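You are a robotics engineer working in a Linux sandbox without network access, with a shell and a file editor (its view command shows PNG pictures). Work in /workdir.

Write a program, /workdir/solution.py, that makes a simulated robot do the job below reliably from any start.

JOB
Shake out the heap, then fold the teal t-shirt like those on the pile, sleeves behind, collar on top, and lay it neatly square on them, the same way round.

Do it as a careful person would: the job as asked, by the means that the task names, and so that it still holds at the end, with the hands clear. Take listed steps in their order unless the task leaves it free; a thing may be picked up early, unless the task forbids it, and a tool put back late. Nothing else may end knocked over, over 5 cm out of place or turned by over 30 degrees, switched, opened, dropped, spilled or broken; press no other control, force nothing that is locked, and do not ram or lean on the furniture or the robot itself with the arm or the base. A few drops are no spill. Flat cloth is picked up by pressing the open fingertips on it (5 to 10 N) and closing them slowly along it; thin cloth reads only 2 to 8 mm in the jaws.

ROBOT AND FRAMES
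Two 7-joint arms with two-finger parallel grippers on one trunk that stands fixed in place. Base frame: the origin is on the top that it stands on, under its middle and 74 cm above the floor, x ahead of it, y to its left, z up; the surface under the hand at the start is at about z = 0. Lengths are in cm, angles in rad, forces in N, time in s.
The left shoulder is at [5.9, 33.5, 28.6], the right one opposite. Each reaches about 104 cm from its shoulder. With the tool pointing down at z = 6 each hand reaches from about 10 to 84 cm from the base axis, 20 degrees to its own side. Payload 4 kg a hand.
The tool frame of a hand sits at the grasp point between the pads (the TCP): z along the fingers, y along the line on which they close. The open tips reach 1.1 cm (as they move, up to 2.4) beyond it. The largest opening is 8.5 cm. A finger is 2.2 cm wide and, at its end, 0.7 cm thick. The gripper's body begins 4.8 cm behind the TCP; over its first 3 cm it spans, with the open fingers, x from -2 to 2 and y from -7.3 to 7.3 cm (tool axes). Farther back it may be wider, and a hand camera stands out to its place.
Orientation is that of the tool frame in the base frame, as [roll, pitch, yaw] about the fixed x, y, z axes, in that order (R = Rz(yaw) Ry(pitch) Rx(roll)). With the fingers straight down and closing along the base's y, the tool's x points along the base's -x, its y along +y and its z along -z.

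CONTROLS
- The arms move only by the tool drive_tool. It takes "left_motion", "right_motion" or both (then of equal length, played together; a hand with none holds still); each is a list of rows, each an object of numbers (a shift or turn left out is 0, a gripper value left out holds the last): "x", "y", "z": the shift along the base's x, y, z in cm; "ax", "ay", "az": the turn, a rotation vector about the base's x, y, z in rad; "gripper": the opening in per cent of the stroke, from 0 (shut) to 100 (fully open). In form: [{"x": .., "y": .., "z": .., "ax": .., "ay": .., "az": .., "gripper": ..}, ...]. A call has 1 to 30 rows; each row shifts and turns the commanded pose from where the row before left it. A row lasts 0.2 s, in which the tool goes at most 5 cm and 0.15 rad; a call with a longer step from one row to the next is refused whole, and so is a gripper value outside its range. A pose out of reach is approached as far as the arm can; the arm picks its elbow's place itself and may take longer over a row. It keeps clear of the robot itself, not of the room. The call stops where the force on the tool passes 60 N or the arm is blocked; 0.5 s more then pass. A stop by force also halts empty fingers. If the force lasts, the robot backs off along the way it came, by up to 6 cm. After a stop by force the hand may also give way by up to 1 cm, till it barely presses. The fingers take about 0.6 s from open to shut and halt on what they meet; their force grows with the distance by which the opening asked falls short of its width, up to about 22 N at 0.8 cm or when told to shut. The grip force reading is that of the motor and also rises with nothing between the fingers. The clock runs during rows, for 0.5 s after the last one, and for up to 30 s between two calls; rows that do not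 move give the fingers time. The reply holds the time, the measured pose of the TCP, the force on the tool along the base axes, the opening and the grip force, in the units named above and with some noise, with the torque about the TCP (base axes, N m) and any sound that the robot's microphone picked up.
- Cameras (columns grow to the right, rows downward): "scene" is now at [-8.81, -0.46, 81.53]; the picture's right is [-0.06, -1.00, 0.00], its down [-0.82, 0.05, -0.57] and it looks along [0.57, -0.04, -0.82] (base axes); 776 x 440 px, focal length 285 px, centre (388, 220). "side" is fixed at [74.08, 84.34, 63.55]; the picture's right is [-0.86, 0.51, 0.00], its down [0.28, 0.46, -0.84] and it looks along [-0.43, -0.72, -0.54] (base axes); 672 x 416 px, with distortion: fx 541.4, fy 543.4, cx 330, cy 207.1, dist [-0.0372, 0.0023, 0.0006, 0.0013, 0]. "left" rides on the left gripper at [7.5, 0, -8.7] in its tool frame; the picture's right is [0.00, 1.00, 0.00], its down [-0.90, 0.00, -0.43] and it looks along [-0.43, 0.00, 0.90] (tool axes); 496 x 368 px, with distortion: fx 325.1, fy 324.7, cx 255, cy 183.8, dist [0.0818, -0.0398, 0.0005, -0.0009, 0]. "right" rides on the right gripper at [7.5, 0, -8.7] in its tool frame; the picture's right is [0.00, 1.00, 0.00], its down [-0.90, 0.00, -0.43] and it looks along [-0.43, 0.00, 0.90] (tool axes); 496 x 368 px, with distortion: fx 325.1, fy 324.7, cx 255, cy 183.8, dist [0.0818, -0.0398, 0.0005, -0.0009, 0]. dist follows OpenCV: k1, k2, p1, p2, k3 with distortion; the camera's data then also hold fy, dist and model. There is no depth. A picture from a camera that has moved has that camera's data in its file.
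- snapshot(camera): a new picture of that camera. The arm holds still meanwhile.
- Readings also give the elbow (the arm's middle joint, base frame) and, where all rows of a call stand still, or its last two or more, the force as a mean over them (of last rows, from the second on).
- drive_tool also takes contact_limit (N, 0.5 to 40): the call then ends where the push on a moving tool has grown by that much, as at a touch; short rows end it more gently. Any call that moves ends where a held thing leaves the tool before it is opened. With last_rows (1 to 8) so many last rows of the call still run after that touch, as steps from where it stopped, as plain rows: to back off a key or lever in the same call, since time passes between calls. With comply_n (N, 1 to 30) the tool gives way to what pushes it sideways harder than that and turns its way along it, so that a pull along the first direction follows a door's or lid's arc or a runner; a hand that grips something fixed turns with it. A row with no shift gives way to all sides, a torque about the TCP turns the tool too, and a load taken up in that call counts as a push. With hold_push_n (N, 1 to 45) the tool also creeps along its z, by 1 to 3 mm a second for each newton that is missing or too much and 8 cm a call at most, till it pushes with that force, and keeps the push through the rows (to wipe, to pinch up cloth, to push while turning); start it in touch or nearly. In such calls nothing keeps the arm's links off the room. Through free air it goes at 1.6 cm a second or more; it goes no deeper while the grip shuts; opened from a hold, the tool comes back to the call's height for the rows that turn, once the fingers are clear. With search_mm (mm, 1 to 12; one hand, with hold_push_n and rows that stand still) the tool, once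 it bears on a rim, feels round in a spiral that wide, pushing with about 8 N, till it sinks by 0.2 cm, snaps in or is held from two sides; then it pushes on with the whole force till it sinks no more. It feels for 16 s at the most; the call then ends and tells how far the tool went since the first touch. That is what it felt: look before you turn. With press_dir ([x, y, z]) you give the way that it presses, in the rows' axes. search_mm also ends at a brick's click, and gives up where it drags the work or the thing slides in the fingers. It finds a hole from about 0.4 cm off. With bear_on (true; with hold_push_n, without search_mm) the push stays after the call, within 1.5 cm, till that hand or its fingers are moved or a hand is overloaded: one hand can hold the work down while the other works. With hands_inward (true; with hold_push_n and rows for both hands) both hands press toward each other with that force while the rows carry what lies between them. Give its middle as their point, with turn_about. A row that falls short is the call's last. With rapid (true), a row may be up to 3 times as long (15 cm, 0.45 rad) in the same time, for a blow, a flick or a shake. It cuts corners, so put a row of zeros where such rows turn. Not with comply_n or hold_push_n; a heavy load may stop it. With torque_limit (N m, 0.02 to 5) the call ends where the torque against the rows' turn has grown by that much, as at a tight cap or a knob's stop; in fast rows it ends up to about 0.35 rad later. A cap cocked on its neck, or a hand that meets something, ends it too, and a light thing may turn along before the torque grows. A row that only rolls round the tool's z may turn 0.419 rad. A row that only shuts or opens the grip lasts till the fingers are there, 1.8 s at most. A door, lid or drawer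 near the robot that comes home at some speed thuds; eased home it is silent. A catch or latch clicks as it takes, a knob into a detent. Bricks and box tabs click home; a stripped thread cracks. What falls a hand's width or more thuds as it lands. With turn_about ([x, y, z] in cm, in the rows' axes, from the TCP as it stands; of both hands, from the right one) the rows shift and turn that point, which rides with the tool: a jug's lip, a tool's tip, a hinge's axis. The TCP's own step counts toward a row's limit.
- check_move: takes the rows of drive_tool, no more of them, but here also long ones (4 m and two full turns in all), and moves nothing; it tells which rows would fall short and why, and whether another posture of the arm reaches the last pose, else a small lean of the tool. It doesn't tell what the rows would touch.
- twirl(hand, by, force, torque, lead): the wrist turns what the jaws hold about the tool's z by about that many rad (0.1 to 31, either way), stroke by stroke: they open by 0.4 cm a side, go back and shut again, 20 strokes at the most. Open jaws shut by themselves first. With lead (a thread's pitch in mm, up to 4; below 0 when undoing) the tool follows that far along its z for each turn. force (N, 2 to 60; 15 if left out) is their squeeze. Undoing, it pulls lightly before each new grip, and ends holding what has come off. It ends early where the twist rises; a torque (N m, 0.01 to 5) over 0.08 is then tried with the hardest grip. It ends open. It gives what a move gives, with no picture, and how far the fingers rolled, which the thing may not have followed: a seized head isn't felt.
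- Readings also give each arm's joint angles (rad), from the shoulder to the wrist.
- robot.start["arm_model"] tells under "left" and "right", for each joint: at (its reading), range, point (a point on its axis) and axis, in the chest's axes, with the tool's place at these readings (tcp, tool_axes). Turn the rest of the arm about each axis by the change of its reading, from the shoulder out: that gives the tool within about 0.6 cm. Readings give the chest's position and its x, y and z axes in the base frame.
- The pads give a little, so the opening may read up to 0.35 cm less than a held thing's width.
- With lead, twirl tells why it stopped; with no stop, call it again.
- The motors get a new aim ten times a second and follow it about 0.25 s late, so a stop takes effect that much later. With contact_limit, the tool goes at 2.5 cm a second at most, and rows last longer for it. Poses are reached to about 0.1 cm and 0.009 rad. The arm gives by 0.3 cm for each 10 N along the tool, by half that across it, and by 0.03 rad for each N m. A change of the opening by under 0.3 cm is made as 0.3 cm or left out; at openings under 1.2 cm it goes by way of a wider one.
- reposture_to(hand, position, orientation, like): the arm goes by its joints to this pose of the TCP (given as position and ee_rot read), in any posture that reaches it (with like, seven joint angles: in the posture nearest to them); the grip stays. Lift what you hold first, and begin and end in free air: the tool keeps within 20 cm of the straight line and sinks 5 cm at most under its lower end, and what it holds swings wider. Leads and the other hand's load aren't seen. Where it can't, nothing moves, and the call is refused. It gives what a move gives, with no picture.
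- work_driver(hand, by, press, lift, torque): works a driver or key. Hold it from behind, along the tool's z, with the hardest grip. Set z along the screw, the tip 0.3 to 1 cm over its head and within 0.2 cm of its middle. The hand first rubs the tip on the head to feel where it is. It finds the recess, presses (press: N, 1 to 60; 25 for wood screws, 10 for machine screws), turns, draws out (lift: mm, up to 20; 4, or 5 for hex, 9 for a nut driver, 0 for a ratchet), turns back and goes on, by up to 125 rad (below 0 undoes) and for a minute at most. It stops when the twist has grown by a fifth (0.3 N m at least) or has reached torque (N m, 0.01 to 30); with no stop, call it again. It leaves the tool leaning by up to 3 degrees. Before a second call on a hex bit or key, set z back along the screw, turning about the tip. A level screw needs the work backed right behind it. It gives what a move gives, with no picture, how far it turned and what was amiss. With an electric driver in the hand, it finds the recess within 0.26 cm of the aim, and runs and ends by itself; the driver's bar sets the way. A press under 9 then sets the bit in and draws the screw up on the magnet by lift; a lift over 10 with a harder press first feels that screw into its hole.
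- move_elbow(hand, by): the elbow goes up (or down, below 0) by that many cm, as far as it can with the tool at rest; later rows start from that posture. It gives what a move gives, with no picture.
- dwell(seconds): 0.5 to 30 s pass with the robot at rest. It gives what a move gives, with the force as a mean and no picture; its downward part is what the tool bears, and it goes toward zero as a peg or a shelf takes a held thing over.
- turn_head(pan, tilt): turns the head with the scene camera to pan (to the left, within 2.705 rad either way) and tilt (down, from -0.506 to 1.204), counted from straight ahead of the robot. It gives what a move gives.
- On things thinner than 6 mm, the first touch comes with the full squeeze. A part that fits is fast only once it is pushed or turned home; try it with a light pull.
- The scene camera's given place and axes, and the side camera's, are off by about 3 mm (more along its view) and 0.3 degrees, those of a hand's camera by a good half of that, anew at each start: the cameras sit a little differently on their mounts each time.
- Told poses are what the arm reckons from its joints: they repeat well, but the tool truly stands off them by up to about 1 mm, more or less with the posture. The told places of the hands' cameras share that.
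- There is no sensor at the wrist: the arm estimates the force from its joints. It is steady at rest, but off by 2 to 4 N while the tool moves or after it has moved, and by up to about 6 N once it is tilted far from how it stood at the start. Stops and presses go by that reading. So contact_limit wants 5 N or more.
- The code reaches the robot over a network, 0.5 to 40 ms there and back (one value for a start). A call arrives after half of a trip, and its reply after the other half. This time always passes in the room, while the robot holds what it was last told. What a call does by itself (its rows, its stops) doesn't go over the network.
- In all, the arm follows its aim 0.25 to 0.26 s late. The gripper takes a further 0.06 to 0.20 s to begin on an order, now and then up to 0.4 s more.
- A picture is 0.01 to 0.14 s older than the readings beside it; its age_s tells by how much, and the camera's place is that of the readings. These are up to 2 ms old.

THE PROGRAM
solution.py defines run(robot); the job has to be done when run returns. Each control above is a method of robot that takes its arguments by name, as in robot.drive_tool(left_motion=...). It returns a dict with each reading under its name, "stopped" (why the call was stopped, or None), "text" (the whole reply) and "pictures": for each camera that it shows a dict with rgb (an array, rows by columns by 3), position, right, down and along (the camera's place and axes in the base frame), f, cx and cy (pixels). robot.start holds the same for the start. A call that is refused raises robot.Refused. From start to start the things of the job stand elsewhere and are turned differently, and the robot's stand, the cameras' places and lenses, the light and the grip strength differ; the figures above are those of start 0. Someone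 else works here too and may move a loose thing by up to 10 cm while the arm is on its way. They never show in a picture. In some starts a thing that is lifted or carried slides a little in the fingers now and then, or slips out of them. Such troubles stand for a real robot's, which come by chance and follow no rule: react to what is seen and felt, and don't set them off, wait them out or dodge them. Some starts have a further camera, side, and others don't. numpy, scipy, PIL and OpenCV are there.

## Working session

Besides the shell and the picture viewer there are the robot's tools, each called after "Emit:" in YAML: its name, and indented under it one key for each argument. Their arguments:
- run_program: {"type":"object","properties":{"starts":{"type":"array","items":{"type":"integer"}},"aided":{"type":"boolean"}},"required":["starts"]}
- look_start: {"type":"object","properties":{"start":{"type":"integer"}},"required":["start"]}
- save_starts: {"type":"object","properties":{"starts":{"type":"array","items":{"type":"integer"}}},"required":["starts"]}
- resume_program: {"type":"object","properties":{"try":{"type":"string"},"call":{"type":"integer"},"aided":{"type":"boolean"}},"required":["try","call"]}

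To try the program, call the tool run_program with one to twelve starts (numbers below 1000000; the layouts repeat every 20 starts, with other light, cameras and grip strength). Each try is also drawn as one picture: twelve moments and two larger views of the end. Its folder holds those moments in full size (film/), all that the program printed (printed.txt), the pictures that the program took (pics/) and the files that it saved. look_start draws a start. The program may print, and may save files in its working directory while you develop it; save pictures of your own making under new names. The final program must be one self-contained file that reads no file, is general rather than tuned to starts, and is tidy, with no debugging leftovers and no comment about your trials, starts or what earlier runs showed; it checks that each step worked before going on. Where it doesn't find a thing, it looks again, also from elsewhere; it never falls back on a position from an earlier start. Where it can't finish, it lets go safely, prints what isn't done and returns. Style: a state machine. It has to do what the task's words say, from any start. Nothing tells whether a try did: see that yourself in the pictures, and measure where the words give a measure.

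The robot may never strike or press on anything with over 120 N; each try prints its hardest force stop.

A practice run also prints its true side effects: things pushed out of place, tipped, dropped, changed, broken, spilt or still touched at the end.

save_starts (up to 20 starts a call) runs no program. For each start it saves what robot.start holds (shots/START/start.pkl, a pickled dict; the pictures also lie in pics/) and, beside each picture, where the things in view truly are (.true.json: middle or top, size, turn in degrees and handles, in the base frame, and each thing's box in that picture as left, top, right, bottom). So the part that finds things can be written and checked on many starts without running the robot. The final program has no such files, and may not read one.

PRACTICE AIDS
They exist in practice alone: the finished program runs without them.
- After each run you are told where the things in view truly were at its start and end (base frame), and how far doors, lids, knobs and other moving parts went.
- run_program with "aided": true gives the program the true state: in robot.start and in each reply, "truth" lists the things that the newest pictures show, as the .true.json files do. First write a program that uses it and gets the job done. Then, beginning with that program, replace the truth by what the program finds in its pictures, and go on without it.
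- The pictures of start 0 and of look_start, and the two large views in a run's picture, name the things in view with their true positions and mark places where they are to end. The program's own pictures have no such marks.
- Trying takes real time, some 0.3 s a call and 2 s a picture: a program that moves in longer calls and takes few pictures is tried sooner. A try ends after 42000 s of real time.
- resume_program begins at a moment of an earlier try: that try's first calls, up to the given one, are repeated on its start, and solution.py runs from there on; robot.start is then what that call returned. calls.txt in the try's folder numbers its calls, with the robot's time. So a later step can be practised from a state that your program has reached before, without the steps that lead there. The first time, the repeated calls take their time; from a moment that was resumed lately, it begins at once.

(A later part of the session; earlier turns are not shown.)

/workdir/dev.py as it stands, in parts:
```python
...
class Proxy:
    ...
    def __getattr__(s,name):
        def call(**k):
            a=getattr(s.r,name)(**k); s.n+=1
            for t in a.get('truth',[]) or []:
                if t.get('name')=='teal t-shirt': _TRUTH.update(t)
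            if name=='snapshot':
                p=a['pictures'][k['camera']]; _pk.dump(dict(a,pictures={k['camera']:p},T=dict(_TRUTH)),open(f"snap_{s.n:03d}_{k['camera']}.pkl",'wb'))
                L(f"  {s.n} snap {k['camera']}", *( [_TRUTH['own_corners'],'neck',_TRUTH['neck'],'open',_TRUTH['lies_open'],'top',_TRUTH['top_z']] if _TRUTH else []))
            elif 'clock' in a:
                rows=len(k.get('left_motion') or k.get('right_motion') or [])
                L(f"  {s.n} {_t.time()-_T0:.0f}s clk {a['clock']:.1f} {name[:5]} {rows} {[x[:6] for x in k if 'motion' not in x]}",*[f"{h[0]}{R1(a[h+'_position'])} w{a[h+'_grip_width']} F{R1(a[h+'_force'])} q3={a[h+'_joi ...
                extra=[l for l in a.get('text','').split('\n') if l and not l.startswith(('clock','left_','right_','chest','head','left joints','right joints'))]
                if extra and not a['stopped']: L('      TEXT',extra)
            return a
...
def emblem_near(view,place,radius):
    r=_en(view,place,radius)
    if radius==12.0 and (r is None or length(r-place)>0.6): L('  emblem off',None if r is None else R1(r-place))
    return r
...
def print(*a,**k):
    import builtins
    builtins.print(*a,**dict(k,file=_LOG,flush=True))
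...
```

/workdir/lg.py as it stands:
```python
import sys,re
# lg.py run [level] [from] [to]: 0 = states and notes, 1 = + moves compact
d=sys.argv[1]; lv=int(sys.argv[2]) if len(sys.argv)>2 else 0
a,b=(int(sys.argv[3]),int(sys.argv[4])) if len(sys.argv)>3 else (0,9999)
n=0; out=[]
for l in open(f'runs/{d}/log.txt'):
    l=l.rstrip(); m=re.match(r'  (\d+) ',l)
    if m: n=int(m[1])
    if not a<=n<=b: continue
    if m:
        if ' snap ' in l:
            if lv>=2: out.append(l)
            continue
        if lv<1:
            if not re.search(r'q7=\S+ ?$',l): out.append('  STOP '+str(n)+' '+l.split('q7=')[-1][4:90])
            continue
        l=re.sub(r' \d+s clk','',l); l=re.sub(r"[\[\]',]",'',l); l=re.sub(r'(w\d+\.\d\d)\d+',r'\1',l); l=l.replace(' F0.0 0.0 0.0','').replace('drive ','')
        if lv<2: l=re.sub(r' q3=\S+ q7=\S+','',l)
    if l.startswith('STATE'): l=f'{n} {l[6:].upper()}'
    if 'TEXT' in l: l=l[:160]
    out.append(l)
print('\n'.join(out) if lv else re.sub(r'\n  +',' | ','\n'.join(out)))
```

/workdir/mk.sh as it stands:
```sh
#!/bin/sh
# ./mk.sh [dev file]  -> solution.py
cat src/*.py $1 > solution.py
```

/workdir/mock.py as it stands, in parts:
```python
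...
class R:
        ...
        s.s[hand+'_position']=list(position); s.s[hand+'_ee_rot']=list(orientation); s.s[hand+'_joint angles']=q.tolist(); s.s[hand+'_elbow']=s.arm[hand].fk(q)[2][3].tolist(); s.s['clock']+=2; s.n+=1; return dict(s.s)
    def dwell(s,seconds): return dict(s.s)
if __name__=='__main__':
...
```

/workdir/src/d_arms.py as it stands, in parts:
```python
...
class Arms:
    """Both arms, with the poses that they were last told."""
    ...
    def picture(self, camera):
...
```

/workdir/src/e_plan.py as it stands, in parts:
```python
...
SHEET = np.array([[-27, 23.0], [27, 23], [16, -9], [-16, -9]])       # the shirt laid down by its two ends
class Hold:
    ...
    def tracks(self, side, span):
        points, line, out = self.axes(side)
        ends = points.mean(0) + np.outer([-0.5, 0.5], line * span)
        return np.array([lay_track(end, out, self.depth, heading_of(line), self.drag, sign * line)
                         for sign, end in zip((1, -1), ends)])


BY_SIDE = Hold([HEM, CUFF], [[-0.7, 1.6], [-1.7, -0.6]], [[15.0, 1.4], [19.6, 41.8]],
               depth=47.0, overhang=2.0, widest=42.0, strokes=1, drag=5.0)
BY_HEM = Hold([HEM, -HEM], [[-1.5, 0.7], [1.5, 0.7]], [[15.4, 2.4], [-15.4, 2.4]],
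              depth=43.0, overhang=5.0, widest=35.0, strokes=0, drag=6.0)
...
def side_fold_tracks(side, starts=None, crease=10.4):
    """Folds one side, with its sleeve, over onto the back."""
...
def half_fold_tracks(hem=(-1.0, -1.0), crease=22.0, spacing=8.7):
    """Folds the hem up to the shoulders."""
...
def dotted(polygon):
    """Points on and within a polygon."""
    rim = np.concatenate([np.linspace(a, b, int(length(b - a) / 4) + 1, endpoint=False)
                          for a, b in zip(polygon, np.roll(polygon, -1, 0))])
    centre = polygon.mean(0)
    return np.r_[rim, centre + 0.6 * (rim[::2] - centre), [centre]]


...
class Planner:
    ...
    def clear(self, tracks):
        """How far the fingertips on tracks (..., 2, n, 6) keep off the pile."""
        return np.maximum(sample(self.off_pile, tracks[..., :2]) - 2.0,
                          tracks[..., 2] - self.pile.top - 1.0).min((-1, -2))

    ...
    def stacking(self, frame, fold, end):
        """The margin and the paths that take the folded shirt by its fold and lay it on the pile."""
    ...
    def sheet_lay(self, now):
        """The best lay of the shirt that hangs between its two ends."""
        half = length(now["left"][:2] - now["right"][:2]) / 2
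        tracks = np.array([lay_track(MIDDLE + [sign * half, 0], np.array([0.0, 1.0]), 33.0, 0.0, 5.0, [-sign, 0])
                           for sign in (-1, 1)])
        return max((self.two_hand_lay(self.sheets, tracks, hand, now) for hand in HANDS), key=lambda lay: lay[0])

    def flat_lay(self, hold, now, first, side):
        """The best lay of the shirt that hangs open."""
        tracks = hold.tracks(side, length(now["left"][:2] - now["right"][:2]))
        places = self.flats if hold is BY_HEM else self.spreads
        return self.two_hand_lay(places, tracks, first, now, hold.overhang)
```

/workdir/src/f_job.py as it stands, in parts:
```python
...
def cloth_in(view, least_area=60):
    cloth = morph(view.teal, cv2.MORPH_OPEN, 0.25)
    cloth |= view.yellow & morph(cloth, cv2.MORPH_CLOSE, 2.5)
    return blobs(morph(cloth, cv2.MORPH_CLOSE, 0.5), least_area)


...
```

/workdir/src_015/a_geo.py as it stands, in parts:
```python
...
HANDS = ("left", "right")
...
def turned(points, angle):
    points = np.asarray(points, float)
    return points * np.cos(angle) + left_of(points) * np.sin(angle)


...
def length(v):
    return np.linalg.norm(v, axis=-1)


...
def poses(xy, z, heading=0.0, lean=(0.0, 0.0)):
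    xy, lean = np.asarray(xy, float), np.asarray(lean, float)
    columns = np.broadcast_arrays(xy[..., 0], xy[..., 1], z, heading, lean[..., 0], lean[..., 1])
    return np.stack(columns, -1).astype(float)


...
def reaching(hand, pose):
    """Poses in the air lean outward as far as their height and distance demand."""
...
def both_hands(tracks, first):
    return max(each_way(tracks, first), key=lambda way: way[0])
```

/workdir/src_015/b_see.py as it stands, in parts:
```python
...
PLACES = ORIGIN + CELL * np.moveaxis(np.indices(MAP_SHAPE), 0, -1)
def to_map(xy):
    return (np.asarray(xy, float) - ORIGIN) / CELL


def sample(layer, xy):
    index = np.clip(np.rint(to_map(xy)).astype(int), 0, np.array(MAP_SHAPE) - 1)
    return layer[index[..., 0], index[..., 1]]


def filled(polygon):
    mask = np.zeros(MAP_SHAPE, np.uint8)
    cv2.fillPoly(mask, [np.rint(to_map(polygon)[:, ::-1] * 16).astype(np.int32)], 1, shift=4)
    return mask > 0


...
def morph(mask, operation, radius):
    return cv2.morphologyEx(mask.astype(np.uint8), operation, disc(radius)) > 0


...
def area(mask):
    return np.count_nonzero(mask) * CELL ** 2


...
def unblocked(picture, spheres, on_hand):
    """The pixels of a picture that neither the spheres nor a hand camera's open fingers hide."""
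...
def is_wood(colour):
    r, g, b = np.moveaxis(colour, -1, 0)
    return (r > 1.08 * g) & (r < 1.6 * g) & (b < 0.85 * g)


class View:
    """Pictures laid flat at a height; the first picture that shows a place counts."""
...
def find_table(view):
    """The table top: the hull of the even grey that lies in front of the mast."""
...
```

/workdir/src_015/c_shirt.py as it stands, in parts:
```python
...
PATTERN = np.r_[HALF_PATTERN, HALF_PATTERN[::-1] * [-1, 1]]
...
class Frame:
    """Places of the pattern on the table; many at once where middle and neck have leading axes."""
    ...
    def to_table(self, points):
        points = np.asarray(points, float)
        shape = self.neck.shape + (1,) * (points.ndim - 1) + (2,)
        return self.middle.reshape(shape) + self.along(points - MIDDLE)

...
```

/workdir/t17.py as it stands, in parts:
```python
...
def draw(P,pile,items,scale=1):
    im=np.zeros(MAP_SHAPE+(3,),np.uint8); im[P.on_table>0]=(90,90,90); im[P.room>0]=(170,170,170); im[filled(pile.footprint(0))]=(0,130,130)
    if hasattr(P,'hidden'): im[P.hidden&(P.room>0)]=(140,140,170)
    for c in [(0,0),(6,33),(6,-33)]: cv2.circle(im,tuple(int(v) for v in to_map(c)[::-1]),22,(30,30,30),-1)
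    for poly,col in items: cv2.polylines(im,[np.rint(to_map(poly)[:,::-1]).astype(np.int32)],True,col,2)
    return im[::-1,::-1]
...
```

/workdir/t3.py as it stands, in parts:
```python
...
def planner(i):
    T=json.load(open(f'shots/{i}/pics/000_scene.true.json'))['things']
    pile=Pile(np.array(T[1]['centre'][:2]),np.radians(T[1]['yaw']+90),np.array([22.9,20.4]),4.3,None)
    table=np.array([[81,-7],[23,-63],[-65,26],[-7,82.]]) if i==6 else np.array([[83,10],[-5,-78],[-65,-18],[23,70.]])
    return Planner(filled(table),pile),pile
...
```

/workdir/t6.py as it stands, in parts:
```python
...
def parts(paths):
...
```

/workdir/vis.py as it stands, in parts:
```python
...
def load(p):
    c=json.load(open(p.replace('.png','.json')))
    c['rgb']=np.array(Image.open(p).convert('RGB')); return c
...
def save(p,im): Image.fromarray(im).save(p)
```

View /workdir/v/a.png

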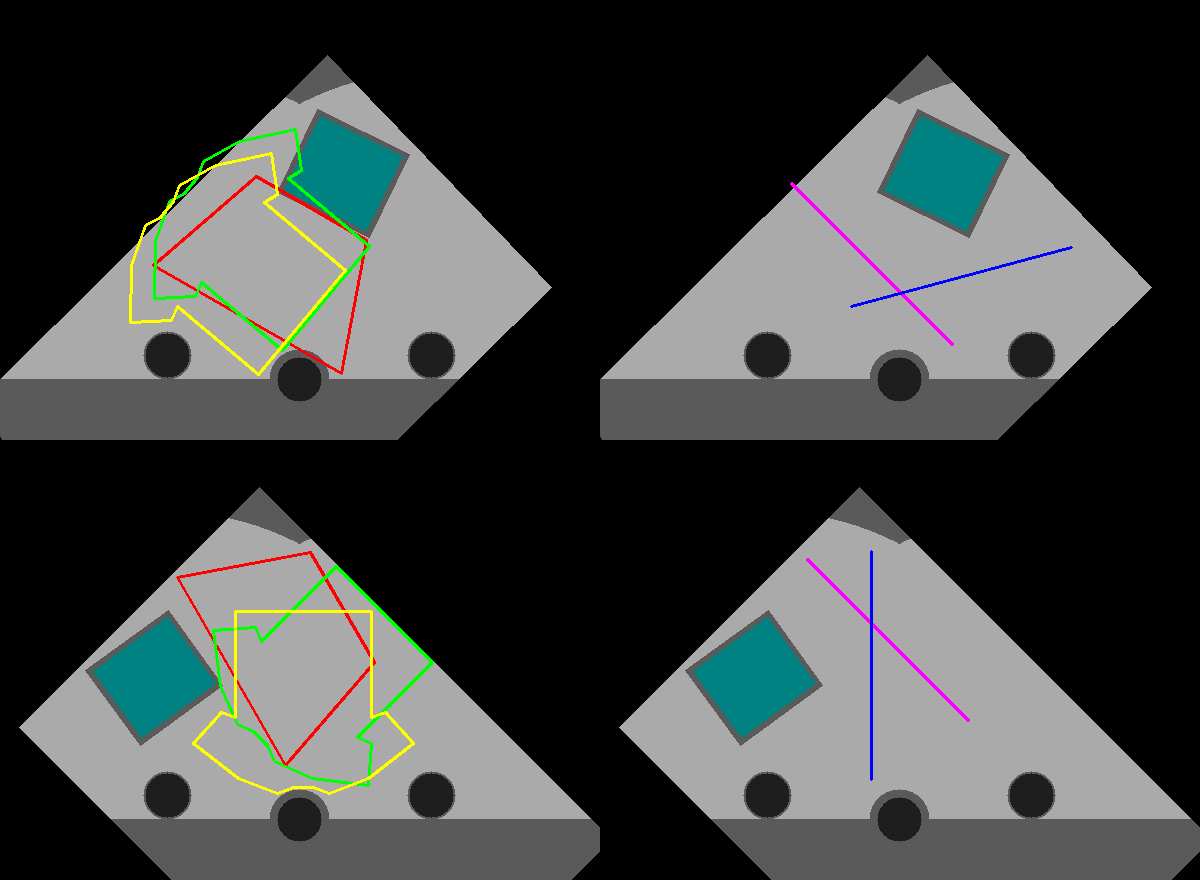

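```bash
cd /workdir; nproc; ./mk.sh dev.py; python3 - <<'EOF'
s=open('mock.py').read()
s=s.replace("    def dwell(s,seconds)","    def move_elbow(s,hand,by): print('move_elbow',hand); s.n+=1; return dict(s.s)\n    def dwell(s,seconds)")
open('mock.py','w').write(s)
EOF
(FLAT="[39,1,128]" FACE=1 timeout 500 python3 mock.py 3 1 > m1.err 2>&1 &  timeout 500 python3 mock.py 6 1 > m2.err 2>&1; wait); tail -3 m1.err; python3 lg.py mock_3_1 | cut -c1-250; tail -5 m2.err;  python3 lg.py mock_6_1 | cut -c1-250
```

```text
2
VARIANT {}
0 SURVEY | pile [29.0, 39.9] collar -48.0 [24.9, 22.0] top 4.6 emblem [-3.3, 0.1]
7 INSPECT | shirt area 1703 long 55.4 | fits ['c0.08 o0.99 e0', 'c5.11 o0.78 e56'] [38.9, 0.8] 128.3 | flat? True w 33.9 hem 0.2 [44.7, 45.4, 45.2, 44.7] cr 0.0 m [8.2, 3.0, 0.8, 1.3, 12.2]
10 FOLD_FIRST_SIDE | shirt area 1697 long 55.0 | sides [17.0, 17.0, 17.1, 17.0, 21.7, 27.1, 21.4] [-17.2, -17.1, -17.1, -17.0, -21.3, -26.7, -21.6] ends [[0.1, 0.1, -0.0, -0.0, 0.1], [44.7, 45.7, 44.1, 45.2, 44.8]] frame [39.0, 0.9] 128.2 | ease 11.9
21 FOLD_SECOND_SIDE | shirt area 1290 long 51.1 | sides [10.9, 11.6, 11.5, 11.6, 11.3, 11.5, 11.4] [-16.6, -16.3, -16.0, -15.7, -15.4, -23.5, -20.8] ends [[0.5, 0.4, 0.1, -0.2, -0.4], [44.1, 45.0, 44.2, 43.7, 44.7]] frame [38.0, 0.1] 131.0 | ease 3.3
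32 FOLD_HALF | shirt area 977 long 48.4 | sides [11.0, 11.5, 11.2, 11.2, 10.8, 10.7, 10.8] [-10.8, -11.5, -11.2, -10.9, -10.9, -10.8, -10.7] ends [[0.4, 0.2, 0.0, 0.1, -0.2], [43.9, 44.9, 43.8, 44.2, 44.6]] frame [38.2, 0.3] 129.4 | ease 4.1
43 STACK | shirt area 575 long 33.7 | sides [0.0, 0.0, 0.0, 12.7, 11.7, 11.1, 11.0] [0.0, 0.0, 0.0, -12.9, -11.6, -11.0, -10.8] ends [[19.1, 19.0, 18.8, 18.8, 18.4], [43.5, 44.7, 43.5, 44.3, 44.3]] frame [38.1, 0.2] 128.8 | stacking 1.2 fold [18.8, 1
62 CHECK_STACK
check_stack: the pile is not where it seemed to be
66 LET_GO
66 CHECK_STACK
check_stack: the pile is not where it seemed to be
70 LET_GO
70 TAKE_BACK
83 INSPECT | shirt area 245 long 26.1
86 SHAKE
97 INSPECT | shirt area 301 long 36.6
100 SHAKE
111 INSPECT | shirt area 346 long 43.7
114 SHAKE
125 INSPECT | shirt area 362 long 45.5
128 SHAKE
139 INSPECT | shirt area 427 long 47.6
142 STRETCH | hang ease 4.1 | STOP 149 contact | lay -0.0 [33.0, 13.0] 135.0
161 INSPECT | shirt area 568 long 46.0
164 SHAKE
175 INSPECT | shirt area 747 long 52.5
178 STRETCH | hang ease 4.2 | STOP 185 contact | lay -0.0 [33.0, 13.0] 135.0
197 INSPECT | shirt area 1221 long 54.9 | fits ['c6.56 o0.72 e8', 'c7.14 o0.70 e49'] [41.7, 3.2] 134.6 | fits ['c0.61 o0.94 e7', 'c2.55 o0.83 e36', 'c2.94 o0.83 e46', 'c3.05 o0.82 e48'] [40.2, 4.9] 134.4
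200 SMOOTH | hang ease 5.3 | STOP 207 contact | first l side -1 -8.0 | first l side 1 -1.8 | lay -1.8 [41.0, 1.0] 135.0
220 INSPECT | shirt area 1530 long 52.8 | fits ['c1.74 o0.91 e10', 'c4.54 o0.80 e45'] [38.8, 2.8] 135.7
223 SPREAD | hang ease 4.3 | STOP 230 contact | first r side -1 0.8 | first r side 1 -4.1 | lay 0.8 [39.0, 3.0] 130.0
243 INSPECT | shirt area 1582 long 55.3 | fits ['c0.78 o0.95 e6', 'c5.68 o0.75 e46'] [38.5, 6.3] 127.5 | flat? False w 34.0 hem 0.2 [42.0, 42.1, 40.7, 41.0] cr 0.0 m [3.6, 2.0, -2.8, 1.3, 12.3]
246 SMOOTH | hang ease 5.3 | STOP 253 contact | first l side 1 -1.8 | first l side -1 -8.0 | lay -1.8 [41.0, 1.0] 135.0
266 INSPECT | shirt area 1553 long 54.0 | fits ['c1.45 o0.92 e9', 'c4.32 o0.80 e44'] [39.5, 3.1] 134.2 | flat? False w 33.8 hem 0.4 [44.5, 45.3, 40.9, 41.2] cr 0.0 m [5.2, 4.1, -1.6, 1.3, 12.5]
269 SMOOTH | hang ease 5.2 | STOP 276 contact | first l side 1 -1.8 | first l side -1 -8.0 | lay -1.8 [41.0, 1.0] 135.0
289 INSPECT | shirt area 1549 long 54.8 | fits ['c1.66 o0.91 e11', 'c4.56 o0.79 e46'] [39.1, 3.0] 134.5 | flat? True w 33.8 hem 0.3 [44.6, 45.1, 41.4, 41.4] cr 0.0 m [4.7, 4.0, -1.9, 1.3, 12.4]
292 FOLD_FIRST_SIDE | shirt area 1550 long 54.8 | sides [17.0, 17.1, 16.9, 17.0, 17.2, 22.2, 22.6] [-17.1, -17.0, -17.0, -17.0, -16.9, -19.7, -21.4] ends [[0.2, -0.0, -0.1, 0.1, 0.0], [44.4, 45.2, 43.1, 40.9, 41.4]] frame [39.0, 2.9] 135.4 | ease 7.6
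303 FOLD_SECOND_SIDE | shirt area 1240 long 49.5 | sides [11.2, 11.5, 11.4, 11.4, 11.6, 11.6, 10.9] [-16.1, -16.2, -16.4, -16.3, -16.9, -19.3, -21.1] ends [[0.1, 0.1, -0.1, 0.1, 0.1], [44.3, 45.4, 43.1, 40.7, 41.3]] frame [38.7, 2.6] 135.2 | ease 3.8
314 FOLD_HALF | shirt area 971 long 48.5 | sides [11.4, 11.5, 11.4, 11.6, 11.5, 11.8, 11.0] [-10.4, -11.5, -11.4, -11.6, -11.3, -11.5, -11.2] ends [[0.0, 0.1, 0.1, 0.2, 0.4], [44.4, 45.0, 42.5, 41.0, 41.2]] frame [38.7, 2.5] 134.5 | ease 5.3
325 STACK | shirt area 571 long 32.3 | shirt area 571 long 32.3 | sides [0.0, 0.0, 0.0, -9.1, 11.5, 11.5, 11.3] [0.0, 0.0, 0.0, -9.8, -11.3, -11.3, -11.5] ends [[20.4, 20.8, 20.8, 21.0, 21.4], [47.6, 48.2, 46.8, 44.3, 44.7]] frame [41.4, 0.0] 134.7 |
346 CHECK_STACK
check_stack: the pile is not where it seemed to be
350 LET_GO
350 CHECK_STACK
check_stack: the pile is not where it seemed to be
354 LET_GO
354 TAKE_BACK
367 INSPECT | shirt area 299 long 26.1
370 SHAKE
381 INSPECT | shirt area 381 long 41.3
384 SHAKE
395 INSPECT | shirt area 394 long 46.7
398 SHAKE
409 INSPECT | shirt area 359 long 44.9
412 SHAKE
423 INSPECT | shirt area 425 long 43.2
426 SHAKE
437 INSPECT | shirt area 424 long 44.3
440 SHAKE
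GIVEUP too many attempts
END survey inspect fold_first_side fold_second_side fold_half stack check_stack let_go check_stack let_go take_back inspect shake inspect shake inspect shake inspect shake inspect stretch inspect shake inspect stretch inspect smooth inspect spread in
IK short 176 left [24.1 15.2  2.8] 0.05 [ 1.11  0.54  0.25  2.53  0.36 -0.02 -0.62]
IK short 176 left [24.2 15.2  2.8] 0.05 [ 1.11  0.54  0.25  2.53  0.36 -0.02 -0.62]
IK short 176 left [24.1 15.2  2.8] 0.05 [ 1.11  0.54  0.25  2.53  0.35 -0.02 -0.61]
IK short 176 left [24.2 15.2  2.8] 0.05 [ 1.11  0.54  0.25  2.53  0.35 -0.02 -0.61]
IK short 177 left [24.5 15.6  5.2] 0.02 [ 1.05  0.43  0.19  2.53  0.38  0.11 -0.61]
VARIANT {}
0 SURVEY | pile [51.6, -11.1] collar -118.0 [24.9, 21.9] top 4.6 emblem [-3.4, -0.2]
7 INSPECT | emblem off None | shirt area 364 long 32.4
11 SHAKE
22 INSPECT | emblem off None | shirt area 418 long 49.6
26 STRETCH | hang ease 4.2 | STOP 33 contact | lay -5.4 [17.0, 25.0] 135.0
45 INSPECT | emblem off None | shirt area 736 long 45.4
49 SHAKE
60 INSPECT | emblem off None | shirt area 567 long 52.9
64 STRETCH | hang ease 0.6 | STOP 71 contact | lay -5.3 [15.0, 13.0] 150.0
83 INSPECT | emblem off None | shirt area 1006 long 51.8 | fits ['c5.25 o0.71 e41', 'c7.04 o0.66 e46'] [32.3, 2.4] 141.2 | fits ['c0.63 o0.91 e12', 'c0.68 o0.91 e10', 'c1.12 o0.87 e18', 'c1.19 o0.85 e21'] [20.6, 8.8] 12.5
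87 SPREAD | hang ease -0.3 | STOP 94 contact | first r side 1 -5.0 | first r side -1 -3.3 | lay -5.0 [27.0, 21.0] 60.0
107 INSPECT | emblem off None | shirt area 1416 long 50.9 | fits ['c1.20 o0.91 e7', 'c4.07 o0.80 e40'] [26.3, 23.3] 73.9 | flat? False w 32.7 hem 1.8 [40.9, 40.4, 41.7, 41.3] cr 0.0 m [1.9, -7.7, -5.5, -10.8, 11.8]
111 SMOOTH | hang ease 2.7 | STOP 118 contact | first l side 1 -6.8 | first l side -1 -9.0 | lay -6.8 [33.0, 13.0] 50.0
131 INSPECT | emblem off None | shirt area 1544 long 53.5 | fits ['c0.86 o0.94 e14', 'c2.14 o0.86 e44'] [33.1, 11.7] 44.7 | flat? True w 33.5 hem 2.1 [44.5, 45.1, 45.2, 44.5] cr 0.0 m [2.5, -2.2, -1.8, -1.9, 11.1]
135 FOLD_FIRST_SIDE | shirt area 1564 long 53.9 | sides [15.7, 16.9, 17.0, 16.9, 15.4, 20.1, 21.4] [-16.9, -16.8, -16.9, -17.0, -17.2, -20.6, -20.9] ends [[-0.1, -0.2, -0.1, -0.0, -0.1], [44.5, 44.9, 43.9, 45.3, 44.4]] frame [32.3, 12.5] 409.4 | ease
146 FOLD_SECOND_SIDE | shirt area 1251 long 51.1 | sides [10.4, 11.3, 11.3, 11.5, 11.7, 11.4, 11.2] [-15.9, -15.9, -16.1, -16.2, -16.2, -19.7, -20.3] ends [[-0.1, -0.3, -0.1, -0.1, 0.0], [44.0, 45.0, 43.8, 44.4, 44.8]] frame [31.7, 13.0] 410.3 | ease
157 FOLD_HALF | shirt area 982 long 48.1 | sides [10.0, 11.2, 11.4, 11.4, 11.3, 11.1, 10.5] [-10.8, -11.5, -11.5, -11.3, -11.0, -11.1, -11.1] ends [[0.1, -0.0, -0.0, 0.1, 0.8], [44.1, 44.9, 43.6, 44.8, 44.3]] frame [31.5, 13.2] 410.2 | ease -1.6
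168 STACK | emblem off None | shirt area 587 long 33.1 | sides [0.0, 0.0, 0.0, 11.6, 12.9, 11.4, 10.8] [0.0, 0.0, 0.0, -13.4, -12.6, -11.4, -11.0] ends [[19.1, 18.8, 18.5, 18.3, 18.2], [43.9, 44.6, 43.2, 43.9, 43.3]] frame [32.0, 12.8] 413.4 | stacki
188 CHECK_STACK | pile [52.0, -11.0] collar -117.5 [25.0, 24.4] top 5.1 emblem [-1.9, -0.5]
192 INSPECT | emblem off None | emblem off [-0.3, -1.5] | pile [52.1, -11.0] collar -120.0 [24.8, 24.1] top 5.5 emblem [-1.7, -0.7]
GIVEUP the shirt is not on the table
END survey inspect shake inspect stretch inspect shake inspect stretch inspect spread inspect smooth inspect fold_first_side fold_second_side fold_half stack check_stack inspect
```

```bash
cd /workdir; awk '{print $3,$4}' m2.err | sort -n | uniq -c | tr '\n' ';'; cat > t18.py <<'EOF'
from t17 import *
i=int(sys.argv[1]); P,pile=planner(i); ims=[]
def report(name,places,r,poly,over=0):
    m,paths,b=r; f=Frame(places[0].middle[b],places[0].neck[b]); pts=f.to_table(dotted(poly))
    tr=np.array([paths[h] for h in HANDS])
    print(name,round(m,1),f.middle,round(np.degrees(f.neck)),'place',places[1][b].round(1),'room',sample(P.room,pts).min().round(1),'clear',P.clear(tr).round(1),'ends',[paths[h][[0,-3],:2].round().tolist() for h in HANDS],parts({h:p[[0,2,4]] for h,p in paths.items()}))
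    ims.append(draw(P,pile,[(f.to_table(poly),(255,0,0))]+[(paths[h][:-2,:2],c) for h,c in zip(HANDS,((255,0,255),(0,0,255)))])[60:400,100:500])
def nows(half,z):
    for hl in (90,-90):
        for hr in (90,-90): yield {'left':reaching('left',poses((44,half),z,np.radians(hl))),'right':reaching('right',poses((44,-half),z,np.radians(hr)))}
report('sheet',P.sheets,max((P.sheet_lay(n) for n in nows(27,44)),key=lambda r:r[0]),SHEET)
for hold,name,places in ((BY_SIDE,'S',P.spreads),(BY_HEM,'H',P.flats)):
    for first in HANDS:
        for side in (1,-1):
            if hold is BY_HEM and first=='right': continue
            report(f'{name} {first} {side}',places,max((P.flat_lay(hold,n,first,side) for n in nows(hold.span/2,hold.depth+7)),key=lambda r:r[0]),PATTERN)
f=P.best_flat
for name,tr in (('F1',side_fold_tracks(1)),('F2',side_fold_tracks(-1)),('F3',half_fold_tracks())):
    m,paths=max((both_hands(f.tracks(tr[:,[0,3,6]]),h) for h in HANDS),key=lambda w:w[0]); print(name,m.round(1),'clear',P.clear(f.tracks(tr)).round(1),parts(paths))
m,paths=P.stacking(f,(22,22),19.5); print('stack',m.round(1),parts(paths))
from PIL import Image
ims+=[ims[0]*0]*(-len(ims)%4); Image.fromarray(np.vstack([np.hstack(ims[k:k+4]) for k in range(0,len(ims),4)])).save('v/a.png')
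EOF
python3 t18.py 6
```

```text
      1 78 left;      2 78 right;      2 81 left;      2 163 left;      1 166 left;      1 174 left;     18 176 left;      1 177 left;sheet -4.7 [15. 13.] 150 place -4.1 room -1.0 clear 14.5 ends [[[61.0, 17.0], [28.0, 36.0]], [[34.0, -29.0], [2.0, -10.0]]] {'rnear': [27.2, 3.6, -0.7], 'rout': [11.6, 1.0, 6.1], 'rmast': [25.3, 20.9, -1.8], 'lnear': [43.5, 21.2, -1.0]}
S left 1 -4.2 [27.  7.] 320 place -3.4 room -5.1 clear 0.9 ends [[[39.0, 45.0], [1.0, 9.0]], [[67.0, 16.0], [29.0, -20.0]]] {'lnear': [38.3, 7.9, 0.4], 'lout': [10.7, -1.8, 7.2], 'lmast': [25.4, 25.4, -1.4]}
S left -1 -6.2 [29.  9.] 320 place -3.7 room -4.6 clear 1.3 ends [[[-7.0, -9.0], [22.0, 34.0]], [[27.0, -31.0], [56.0, 12.0]]] {'lnear': [41.1, 11.1, -7.3], 'lout': [17.5, 4.2, -0.8], 'lmast': [-3.1, 9.3, 26.9], 'rout': [-5.0, 24.6, 50.2]}
S right 1 -3.5 [27. 19.] 50 place -1.5 room -2.9 clear 10.3 ends [[[18.0, 59.0], [54.0, 21.0]], [[-11.0, 31.0], [25.0, -7.0]]] {'rmast': [-1.9, 5.1, 14.3], 'arms': [-2.6, 6.4, 24.3]}
S right -1 -2.4 [33. 15.] 50 place -1.9 room -4.3 clear 18.2 ends [[[73.0, 13.0], [30.0, 42.0]], [[51.0, -21.0], [8.0, 8.0]]] {'rmast': [25.6, 23.8, 0.5]}
H left 1 -7.1 [27.  5.] 60 place -6.2 room -5.6 clear 1.1 ends [[[55.0, 22.0], [30.0, -21.0]], [[28.0, 37.0], [3.0, -5.0]]] {'rmast': [14.4, 11.4, -4.0], 'arms': [-3.6, -4.3, 7.7]}
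H left -1 -5.4 [35. 11.] 50 place -5.1 room -3.4 clear -0.3 ends [[[41.0, 43.0], [10.0, 5.0]], [[65.0, 23.0], [34.0, -15.0]]] {'lmast': [25.6, 25.4, 0.1]}
F1 6.8 clear 0.1 {}
F2 -3.2 clear 8.6 {'lmast': [-1.1, 2.8, 5.1], 'arms': [-2.9, -0.1, 0.5]}
F3 1.0 clear 7.2 {}
stack -0.7 {'arms': [1.4, 1.4, 1.4, 1.4, 1.4, 1.4, -0.5, 1.4, 1.4, 1.4, 1.4, 1.4, 1.4, 1.4]}
```

View /workdir/v/a.png

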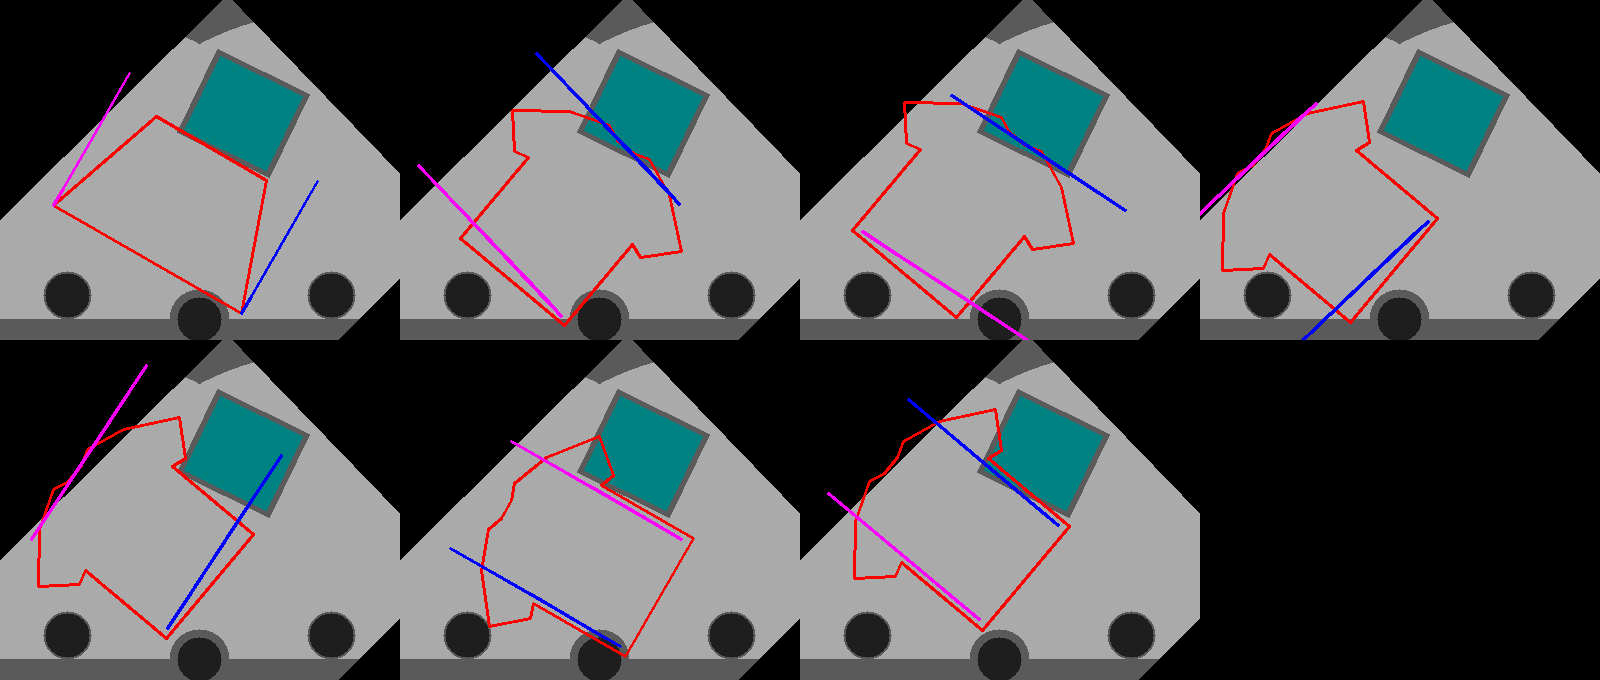

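Emit:
save_starts:
  starts: [1000,1001,1002,1003,1004,1005,1006,1007,1008,1009,1010,1011,1012,1013,1014,1015,1016,1017,1018,1019]

```text
shots/1000: start.pkl, pics/000_scene.true.json, pics/000_right.true.json, pics/000_left.true.json, pics/000_side.true.json
shots/1001: start.pkl, pics/000_scene.true.json, pics/000_right.true.json, pics/000_left.true.json, pics/000_side.true.json
shots/1002: start.pkl, pics/000_scene.true.json, pics/000_right.true.json, pics/000_left.true.json, pics/000_side.true.json
shots/1003: start.pkl, pics/000_scene.true.json, pics/000_right.true.json, pics/000_left.true.json, pics/000_side.true.json
shots/1004: start.pkl, pics/000_scene.true.json, pics/000_right.true.json, pics/000_left.true.json, pics/000_side.true.json
shots/1005: start.pkl, pics/000_scene.true.json, pics/000_right.true.json, pics/000_left.true.json, pics/000_side.true.json
shots/1006: start.pkl, pics/000_scene.true.json, pics/000_right.true.json, pics/000_left.true.json, pics/000_side.true.json
shots/1007: start.pkl, pics/000_scene.true.json, pics/000_right.true.json, pics/000_left.true.json, pics/000_side.true.json
shots/1008: start.pkl, pics/000_scene.true.json, pics/000_right.true.json, pics/000_left.true.json, pics/000_side.true.json
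shots/1009: start.pkl, pics/000_scene.true.json, pics/000_right.true.json, pics/000_left.true.json, pics/000_side.true.json
shots/1010: start.pkl, pics/000_scene.true.json, pics/000_right.true.json, pics/000_left.true.json, pics/000_side.true.json
shots/1011: start.pkl, pics/000_scene.true.json, pics/000_right.true.json, pics/000_left.true.json, pics/000_side.true.json
shots/1012: start.pkl, pics/000_scene.true.json, pics/000_right.true.json, pics/000_left.true.json, pics/000_side.true.json
shots/1013: start.pkl, pics/000_scene.true.json, pics/000_right.true.json, pics/000_left.true.json, pics/000_side.true.json
shots/1014: start.pkl, pics/000_scene.true.json, pics/000_right.true.json, pics/000_left.true.json, pics/000_side.true.json
shots/1015: start.pkl, pics/000_scene.true.json, pics/000_right.true.json, pics/000_left.true.json, pics/000_side.true.json
shots/1016: start.pkl, pics/000_scene.true.json, pics/000_right.true.json, pics/000_left.true.json, pics/000_side.true.json
shots/1017: start.pkl, pics/000_scene.true.json, pics/000_right.true.json, pics/000_left.true.json, pics/000_side.true.json
shots/1018: start.pkl, pics/000_scene.true.json, pics/000_right.true.json, pics/000_left.true.json, pics/000_side.true.json
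shots/1019: start.pkl, pics/000_scene.true.json, pics/000_right.true.json, pics/000_left.true.json, pics/000_side.true.json
```

Emit:
save_starts:
  starts: [1020,1021,1022,1023,1024,1025,1026,1027,1028,1029,1030,1031,1032,1033,1034,1035,1036,1037,1038,1039]

```text
shots/1020: start.pkl, pics/000_scene.true.json, pics/000_right.true.json, pics/000_left.true.json, pics/000_side.true.json
shots/1021: start.pkl, pics/000_scene.true.json, pics/000_right.true.json, pics/000_left.true.json, pics/000_side.true.json
shots/1022: start.pkl, pics/000_scene.true.json, pics/000_right.true.json, pics/000_left.true.json, pics/000_side.true.json
shots/1023: start.pkl, pics/000_scene.true.json, pics/000_right.true.json, pics/000_left.true.json, pics/000_side.true.json
shots/1024: start.pkl, pics/000_scene.true.json, pics/000_right.true.json, pics/000_left.true.json, pics/000_side.true.json
shots/1025: start.pkl, pics/000_scene.true.json, pics/000_right.true.json, pics/000_left.true.json, pics/000_side.true.json
shots/1026: start.pkl, pics/000_scene.true.json, pics/000_right.true.json, pics/000_left.true.json, pics/000_side.true.json
shots/1027: start.pkl, pics/000_scene.true.json, pics/000_right.true.json, pics/000_left.true.json, pics/000_side.true.json
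shots/1028: start.pkl, pics/000_scene.true.json, pics/000_right.true.json, pics/000_left.true.json, pics/000_side.true.json
shots/1029: start.pkl, pics/000_scene.true.json, pics/000_right.true.json, pics/000_left.true.json, pics/000_side.true.json
shots/1030: start.pkl, pics/000_scene.true.json, pics/000_right.true.json, pics/000_left.true.json, pics/000_side.true.json
shots/1031: start.pkl, pics/000_scene.true.json, pics/000_right.true.json, pics/000_left.true.json, pics/000_side.true.json
shots/1032: start.pkl, pics/000_scene.true.json, pics/000_right.true.json, pics/000_left.true.json, pics/000_side.true.json
shots/1033: start.pkl, pics/000_scene.true.json, pics/000_right.true.json, pics/000_left.true.json, pics/000_side.true.json
shots/1034: start.pkl, pics/000_scene.true.json, pics/000_right.true.json, pics/000_left.true.json, pics/000_side.true.json
shots/1035: start.pkl, pics/000_scene.true.json, pics/000_right.true.json, pics/000_left.true.json, pics/000_side.true.json
shots/1036: start.pkl, pics/000_scene.true.json, pics/000_right.true.json, pics/000_left.true.json, pics/000_side.true.json
shots/1037: start.pkl, pics/000_scene.true.json, pics/000_right.true.json, pics/000_left.true.json, pics/000_side.true.json
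shots/1038: start.pkl, pics/000_scene.true.json, pics/000_right.true.json, pics/000_left.true.json, pics/000_side.true.json
shots/1039: start.pkl, pics/000_scene.true.json, pics/000_right.true.json, pics/000_left.true.json, pics/000_side.true.json
```

```bash
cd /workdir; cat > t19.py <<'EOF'
from t3 import *
import pickle
rows=[]; ims=[]
for i in list(range(20))+list(range(1000,1040)):
    s=pickle.load(open(f'shots/{i}/start.pkl','rb'))
    class Rb:
        start=s
        def snapshot(self,camera): return s
    A=Arms(Rb())
    for cam in ('scene','left','right'):
        T=json.load(open(f'shots/{i}/pics/000_scene.true.json'))['things']
        p=A.picture(cam); pc=np.array(T[1]['centre'][:2]); pa=np.radians(T[1]['yaw']+90); hc=np.array(T[0]['centre'][:2])
        v=View([p],4.3); loc=turned(PLACES-pc,-pa); em=length(loc-[-2.7,0.4])
        teal=v.seen&(np.abs(loc[...,0]-2)<8)&(np.abs(loc[...,1])<8.5)&(em>6.3); yel=v.seen&(em>2.0)&(em<3.0)
        v0=View([p],0.0); table=np.array([[81,-7],[23,-63],[-65,26],[-7,82.]]) if i%20==6 else np.array([[83,10],[-5,-78],[-65,-18],[23,70.]])
        tb=morph(filled(table),cv2.MORPH_ERODE,7)&v0.seen&(length(PLACES-pc)>27)&(length(PLACES-hc)>24)&(length(PLACES)>12)&(PLACES[...,0]>5)
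        r=dict(i=i,cam=cam)
        if area(teal)>40:
            c=np.median(v.colour[teal],0); r.update(teal=v.teal[teal].mean(),t_r=c[0]/min(c[1:]),t_b=c[2]/c[1],t_g=c[1])
        if area(yel)>10:
            c=v.colour[yel]; c=np.median(c[c[:,0]>np.median(c[:,0])],0); r.update(y_b=c[2]/c[1],y_r=c[0]/c[1],y_g=c[1])
            if v.seen[em<7].all(): e=emblem_near(v,pc,12); r['emb']=99 if e is None else length(turned(e-pc,-pa)-[-2.7,0.4])
        if area(tb)>40:
            c=np.median(v0.colour[tb],0); r.update(false=v0.teal[tb].mean(),g_r=c[0]/min(c[1:]),g_g=c[1])
        if cam=='scene':
            ft=find_table(v0); r['tab_out']=area(ft&~morph(filled(table),cv2.MORPH_DILATE,6)); r['tab_in']=area(morph(filled(table),cv2.MORPH_ERODE,6)&~ft&(PLACES[...,0]>5))
            wood=is_wood(v0.colour)&v0.seen&ft&morph(v0.teal,cv2.MORPH_DILATE,4.0); parts_=[q for q in cloth_in(v0) if (q&ft).any()]
            w=[(area(wood&~q&morph(q,cv2.MORPH_DILATE,4.0)),length(0.95*PLACES[q].mean(0)-pc)) for q in parts_]; w.sort(reverse=True)
            r['wood']=w[0][0]; r['wood2']=w[1][0] if len(w)>1 else 0; r['pile_err']=w[0][1]
        rows.append(r)
for cams in (('scene',),('left','right')):
    print(cams)
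    for k in sorted({k for r in rows for k in r}-{'i','cam'}):
        x=sorted((float(r[k]),r['i']) for r in rows if k in r and r['cam'] in cams)
        if x: print(f'  {k:8s} n={len(x)} low',[(round(a,2),b) for a,b in x[:3]],'med',round(x[len(x)//2][0],2),'high',[(round(a,2),b) for a,b in x[-3:]])
EOF
python3 t19.py
```

```text
('scene',)
  emb      n=10 low [(0.19, 1036), (0.22, 1016), (0.37, 1007)] med 0.75 high [(1.53, 1033), (99.0, 6), (99.0, 1026)]
  false    n=60 low [(0.0, 0), (0.0, 1), (0.0, 2)] med 0.0 high [(0.0, 1027), (0.0, 17), (0.0, 1023)]
  g_g      n=60 low [(115.32, 1035), (117.18, 1028), (117.57, 11)] med 152.43 high [(190.34, 1029), (193.35, 1023), (199.85, 3)]
  g_r      n=60 low [(0.8, 17), (0.83, 1023), (0.84, 8)] med 0.91 high [(1.04, 1020), (1.04, 3), (1.08, 1018)]
  pile_err n=60 low [(0.74, 6), (0.77, 1033), (0.98, 16)] med 2.17 high [(4.18, 1015), (4.68, 1029), (4.81, 5)]
  t_b      n=60 low [(0.97, 3), (0.98, 1018), (0.98, 1020)] med 1.06 high [(1.14, 1010), (1.14, 7), (1.19, 10)]
  t_g      n=60 low [(92.9, 1035), (93.64, 1028), (95.14, 1036)] med 120.4 high [(162.34, 3), (163.85, 1029), (170.77, 1006)]
  t_r      n=60 low [(0.13, 17), (0.15, 13), (0.16, 8)] med 0.21 high [(0.26, 1021), (0.27, 1026), (0.28, 1006)]
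  tab_in   n=60 low [(19.81, 1026), (115.38, 6), (197.56, 1006)] med 416.31 high [(788.56, 14), (829.75, 1018), (875.5, 1030)]
  tab_out  n=60 low [(0.0, 0), (0.0, 1), (0.0, 2)] med 0.0 high [(0.0, 1037), (0.0, 1038), (0.0, 1039)]
  teal     n=60 low [(0.98, 1006), (0.99, 18), (1.0, 3)] med 1.0 high [(1.0, 1031), (1.0, 1033), (1.0, 1037)]
  wood     n=60 low [(29.31, 1023), (51.81, 17), (53.06, 7)] med 79.62 high [(115.88, 1006), (132.0, 6), (136.38, 1026)]
  wood2    n=60 low [(0.0, 3), (0.0, 4), (0.0, 5)] med 0.06 high [(6.94, 1036), (7.62, 1020), (7.81, 16)]
  y_b      n=55 low [(0.28, 1), (0.29, 15), (0.29, 1018)] med 0.36 high [(0.45, 1031), (0.46, 6), (0.54, 1003)]
  y_g      n=55 low [(149.89, 1035), (150.23, 1028), (153.1, 1014)] med 193.06 high [(226.45, 1031), (229.39, 1023), (255.21, 3)]
  y_r      n=55 low [(1.0, 3), (1.01, 1003), (1.02, 1023)] med 1.13 high [(1.23, 15), (1.25, 1014), (1.26, 1)]
('left', 'right')
  emb      n=2 low [(0.13, 6), (0.33, 1026)] med 0.33 high [(0.13, 6), (0.33, 1026)]
  false    n=99 low [(0.0, 0), (0.0, 1), (0.0, 1)] med 0.0 high [(0.0, 1038), (0.0, 1039), (0.0, 1039)]
  g_g      n=99 low [(101.28, 0), (125.72, 15), (127.82, 1036)] med 162.06 high [(216.59, 1023), (221.42, 1005), (225.98, 1026)]
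  g_r      n=99 low [(0.82, 19), (0.84, 1033), (0.84, 1010)] med 0.91 high [(1.04, 1034), (1.06, 1001), (1.08, 1018)]
  t_b      n=36 low [(0.97, 1000), (1.0, 1017), (1.0, 1037)] med 1.05 high [(1.13, 1010), (1.15, 13), (1.21, 10)]
  t_g      n=36 low [(94.23, 1034), (99.3, 15), (103.01, 1014)] med 127.43 high [(157.93, 1026), (158.27, 1005), (206.16, 1012)]
  t_r      n=36 low [(0.1, 17), (0.11, 1010), (0.12, 13)] med 0.18 high [(0.23, 1001), (0.25, 1021), (0.25, 1006)]
  teal     n=36 low [(1.0, 6), (1.0, 12), (1.0, 1026)] med 1.0 high [(1.0, 1037), (1.0, 1038), (1.0, 1039)]
  y_b      n=4 low [(0.3, 1013), (0.34, 6), (0.36, 1026)] med 0.36 high [(0.34, 6), (0.36, 1026), (0.41, 1006)]
  y_g      n=4 low [(196.41, 1013), (206.69, 1006), (224.49, 6)] med 224.49 high [(206.69, 1006), (224.49, 6), (226.74, 1026)]
  y_r      n=4 low [(1.06, 1006), (1.06, 1026), (1.09, 6)] med 1.09 high [(1.06, 1026), (1.09, 6), (1.11, 1013)]
```

```bash
cd /workdir; cat > t20.py <<'EOF'
from t3 import *
import pickle,glob
from PIL import Image
import matplotlib; matplotlib.use('Agg')
EOF
cat > t20.py <<'EOF'
from t3 import *
import pickle,glob
from PIL import Image
Y=[];W=[];ims=[]
def stats(p,pc,pa,tag):
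    v=View([p],4.3); loc=turned(PLACES-pc,-pa); em=length(loc-[-2.7,0.4])
    if not v.seen[em<4].mean()>0.9: return
    c=v.colour[v.seen&(em<5)]; c=c[c[:,0]>0.85*np.percentile(c[:,0],90)]; c=np.median(c,0); Y.append((c[2]/c[1],c[0]/c[1],c[1],tag))
    v0=View([p],0.8); rim=v0.seen&(np.abs(loc[...,0])<14.5)&(np.abs(loc[...,1])<12)&is_wood(v0.colour)&(em>9); c=np.median(v0.colour[rim],0); W.append((c[2]/c[1],c[0]/c[1],c[1],tag))
    if tag in('1003scene','1026scene','1014scene','3scene'):
        k=to_map(pc).astype(int); cut=lambda a:a[k[0]-70:k[0]+70,k[1]-70:k[1]+70]; a=cut(np.clip(v.colour,0,255).astype(np.uint8)); b=a*0; b[cut(v.teal)]=(0,120,120); b[cut(v.yellow)]=(255,255,0); ims.append(cv2.resize(np.vstack([a,b]),None,fx=2,fy=2))
for i in list(range(20))+list(range(1000,1040)):
    s=pickle.load(open(f'shots/{i}/start.pkl','rb'))
    class Rb:
        start=s
        def snapshot(self,camera): return s
    A=Arms(Rb()); T=json.load(open(f'shots/{i}/pics/000_scene.true.json'))['things']; pc=np.array(T[1]['centre'][:2]); pa=np.radians(T[1]['yaw']+90)
    for cam in ('scene','left','right'): stats(A.picture(cam),pc,pa,f'{i}{cam}')
    for f in sorted(glob.glob(f'runs/01[035]_start{i}/snap_00[4-9]_[lr]*.pkl'))[:2]:
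        p=next(iter(pickle.load(open(f,'rb'))['pictures'].values())); stats(dict(p,free=unblocked(p,[],True)),pc,pa,f'{i}run')
for name,X in(('yellow',Y),('wood',W)):
    for k,n in enumerate(('b/g','r/g','g')):
        x=sorted((round(float(r[k]),2),r[3]) for r in X); print(name,n,len(x),x[:3],x[len(x)//2][0],x[-4:])
    x=sorted((round(float(r[0]*r[1]),2),r[3]) for r in X); print(name,'b*r/g2',x[:3],x[-4:])
Image.fromarray(np.hstack(ims)).save('v/a.png')
EOF
python3 t20.py
```

```text
yellow b/g 87 [(0.29, '15run'), (0.29, '15run'), (0.3, '1run')] 0.39 [(0.47, '1026scene'), (0.47, '10scene'), (0.49, '7scene'), (0.5, '6scene')]
yellow r/g 87 [(1.0, '3scene'), (1.02, '1023scene'), (1.02, '7scene')] 1.12 [(1.23, '1scene'), (1.24, '15run'), (1.24, '15run'), (1.24, '16run')]
yellow g 87 [(117.61, '0run'), (134.78, '0run'), (146.04, '15run')] 188.39 [(224.9, '6run'), (224.97, '1031scene'), (228.65, '1023scene'), (253.3, '3scene')]
yellow b*r/g2 [(0.35, '0run'), (0.36, '1013left'), (0.36, '15run')] [(0.49, '2scene'), (0.5, '7scene'), (0.51, '10scene'), (0.53, '6scene')]
wood b/g 87 [(0.63, '15run'), (0.64, '1028scene'), (0.65, '15scene')] 0.72 [(0.79, '10run'), (0.79, '13run'), (0.8, '10run'), (0.81, '10scene')]
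wood r/g 87 [(1.1, '7scene'), (1.11, '1010scene'), (1.11, '1023scene')] 1.17 [(1.25, '1scene'), (1.27, '15run'), (1.28, '15run'), (1.29, '16scene')]
wood g 87 [(78.36, '0run'), (88.42, '0run'), (89.29, '15run')] 124.17 [(161.39, '6run'), (161.96, '3scene'), (162.85, '9run'), (164.35, '6run')]
wood b*r/g2 [(0.78, '1006left'), (0.78, '1028scene'), (0.79, '1001scene')] [(0.9, '9run'), (0.92, '13run'), (0.92, '13run'), (0.94, '10scene')]
```

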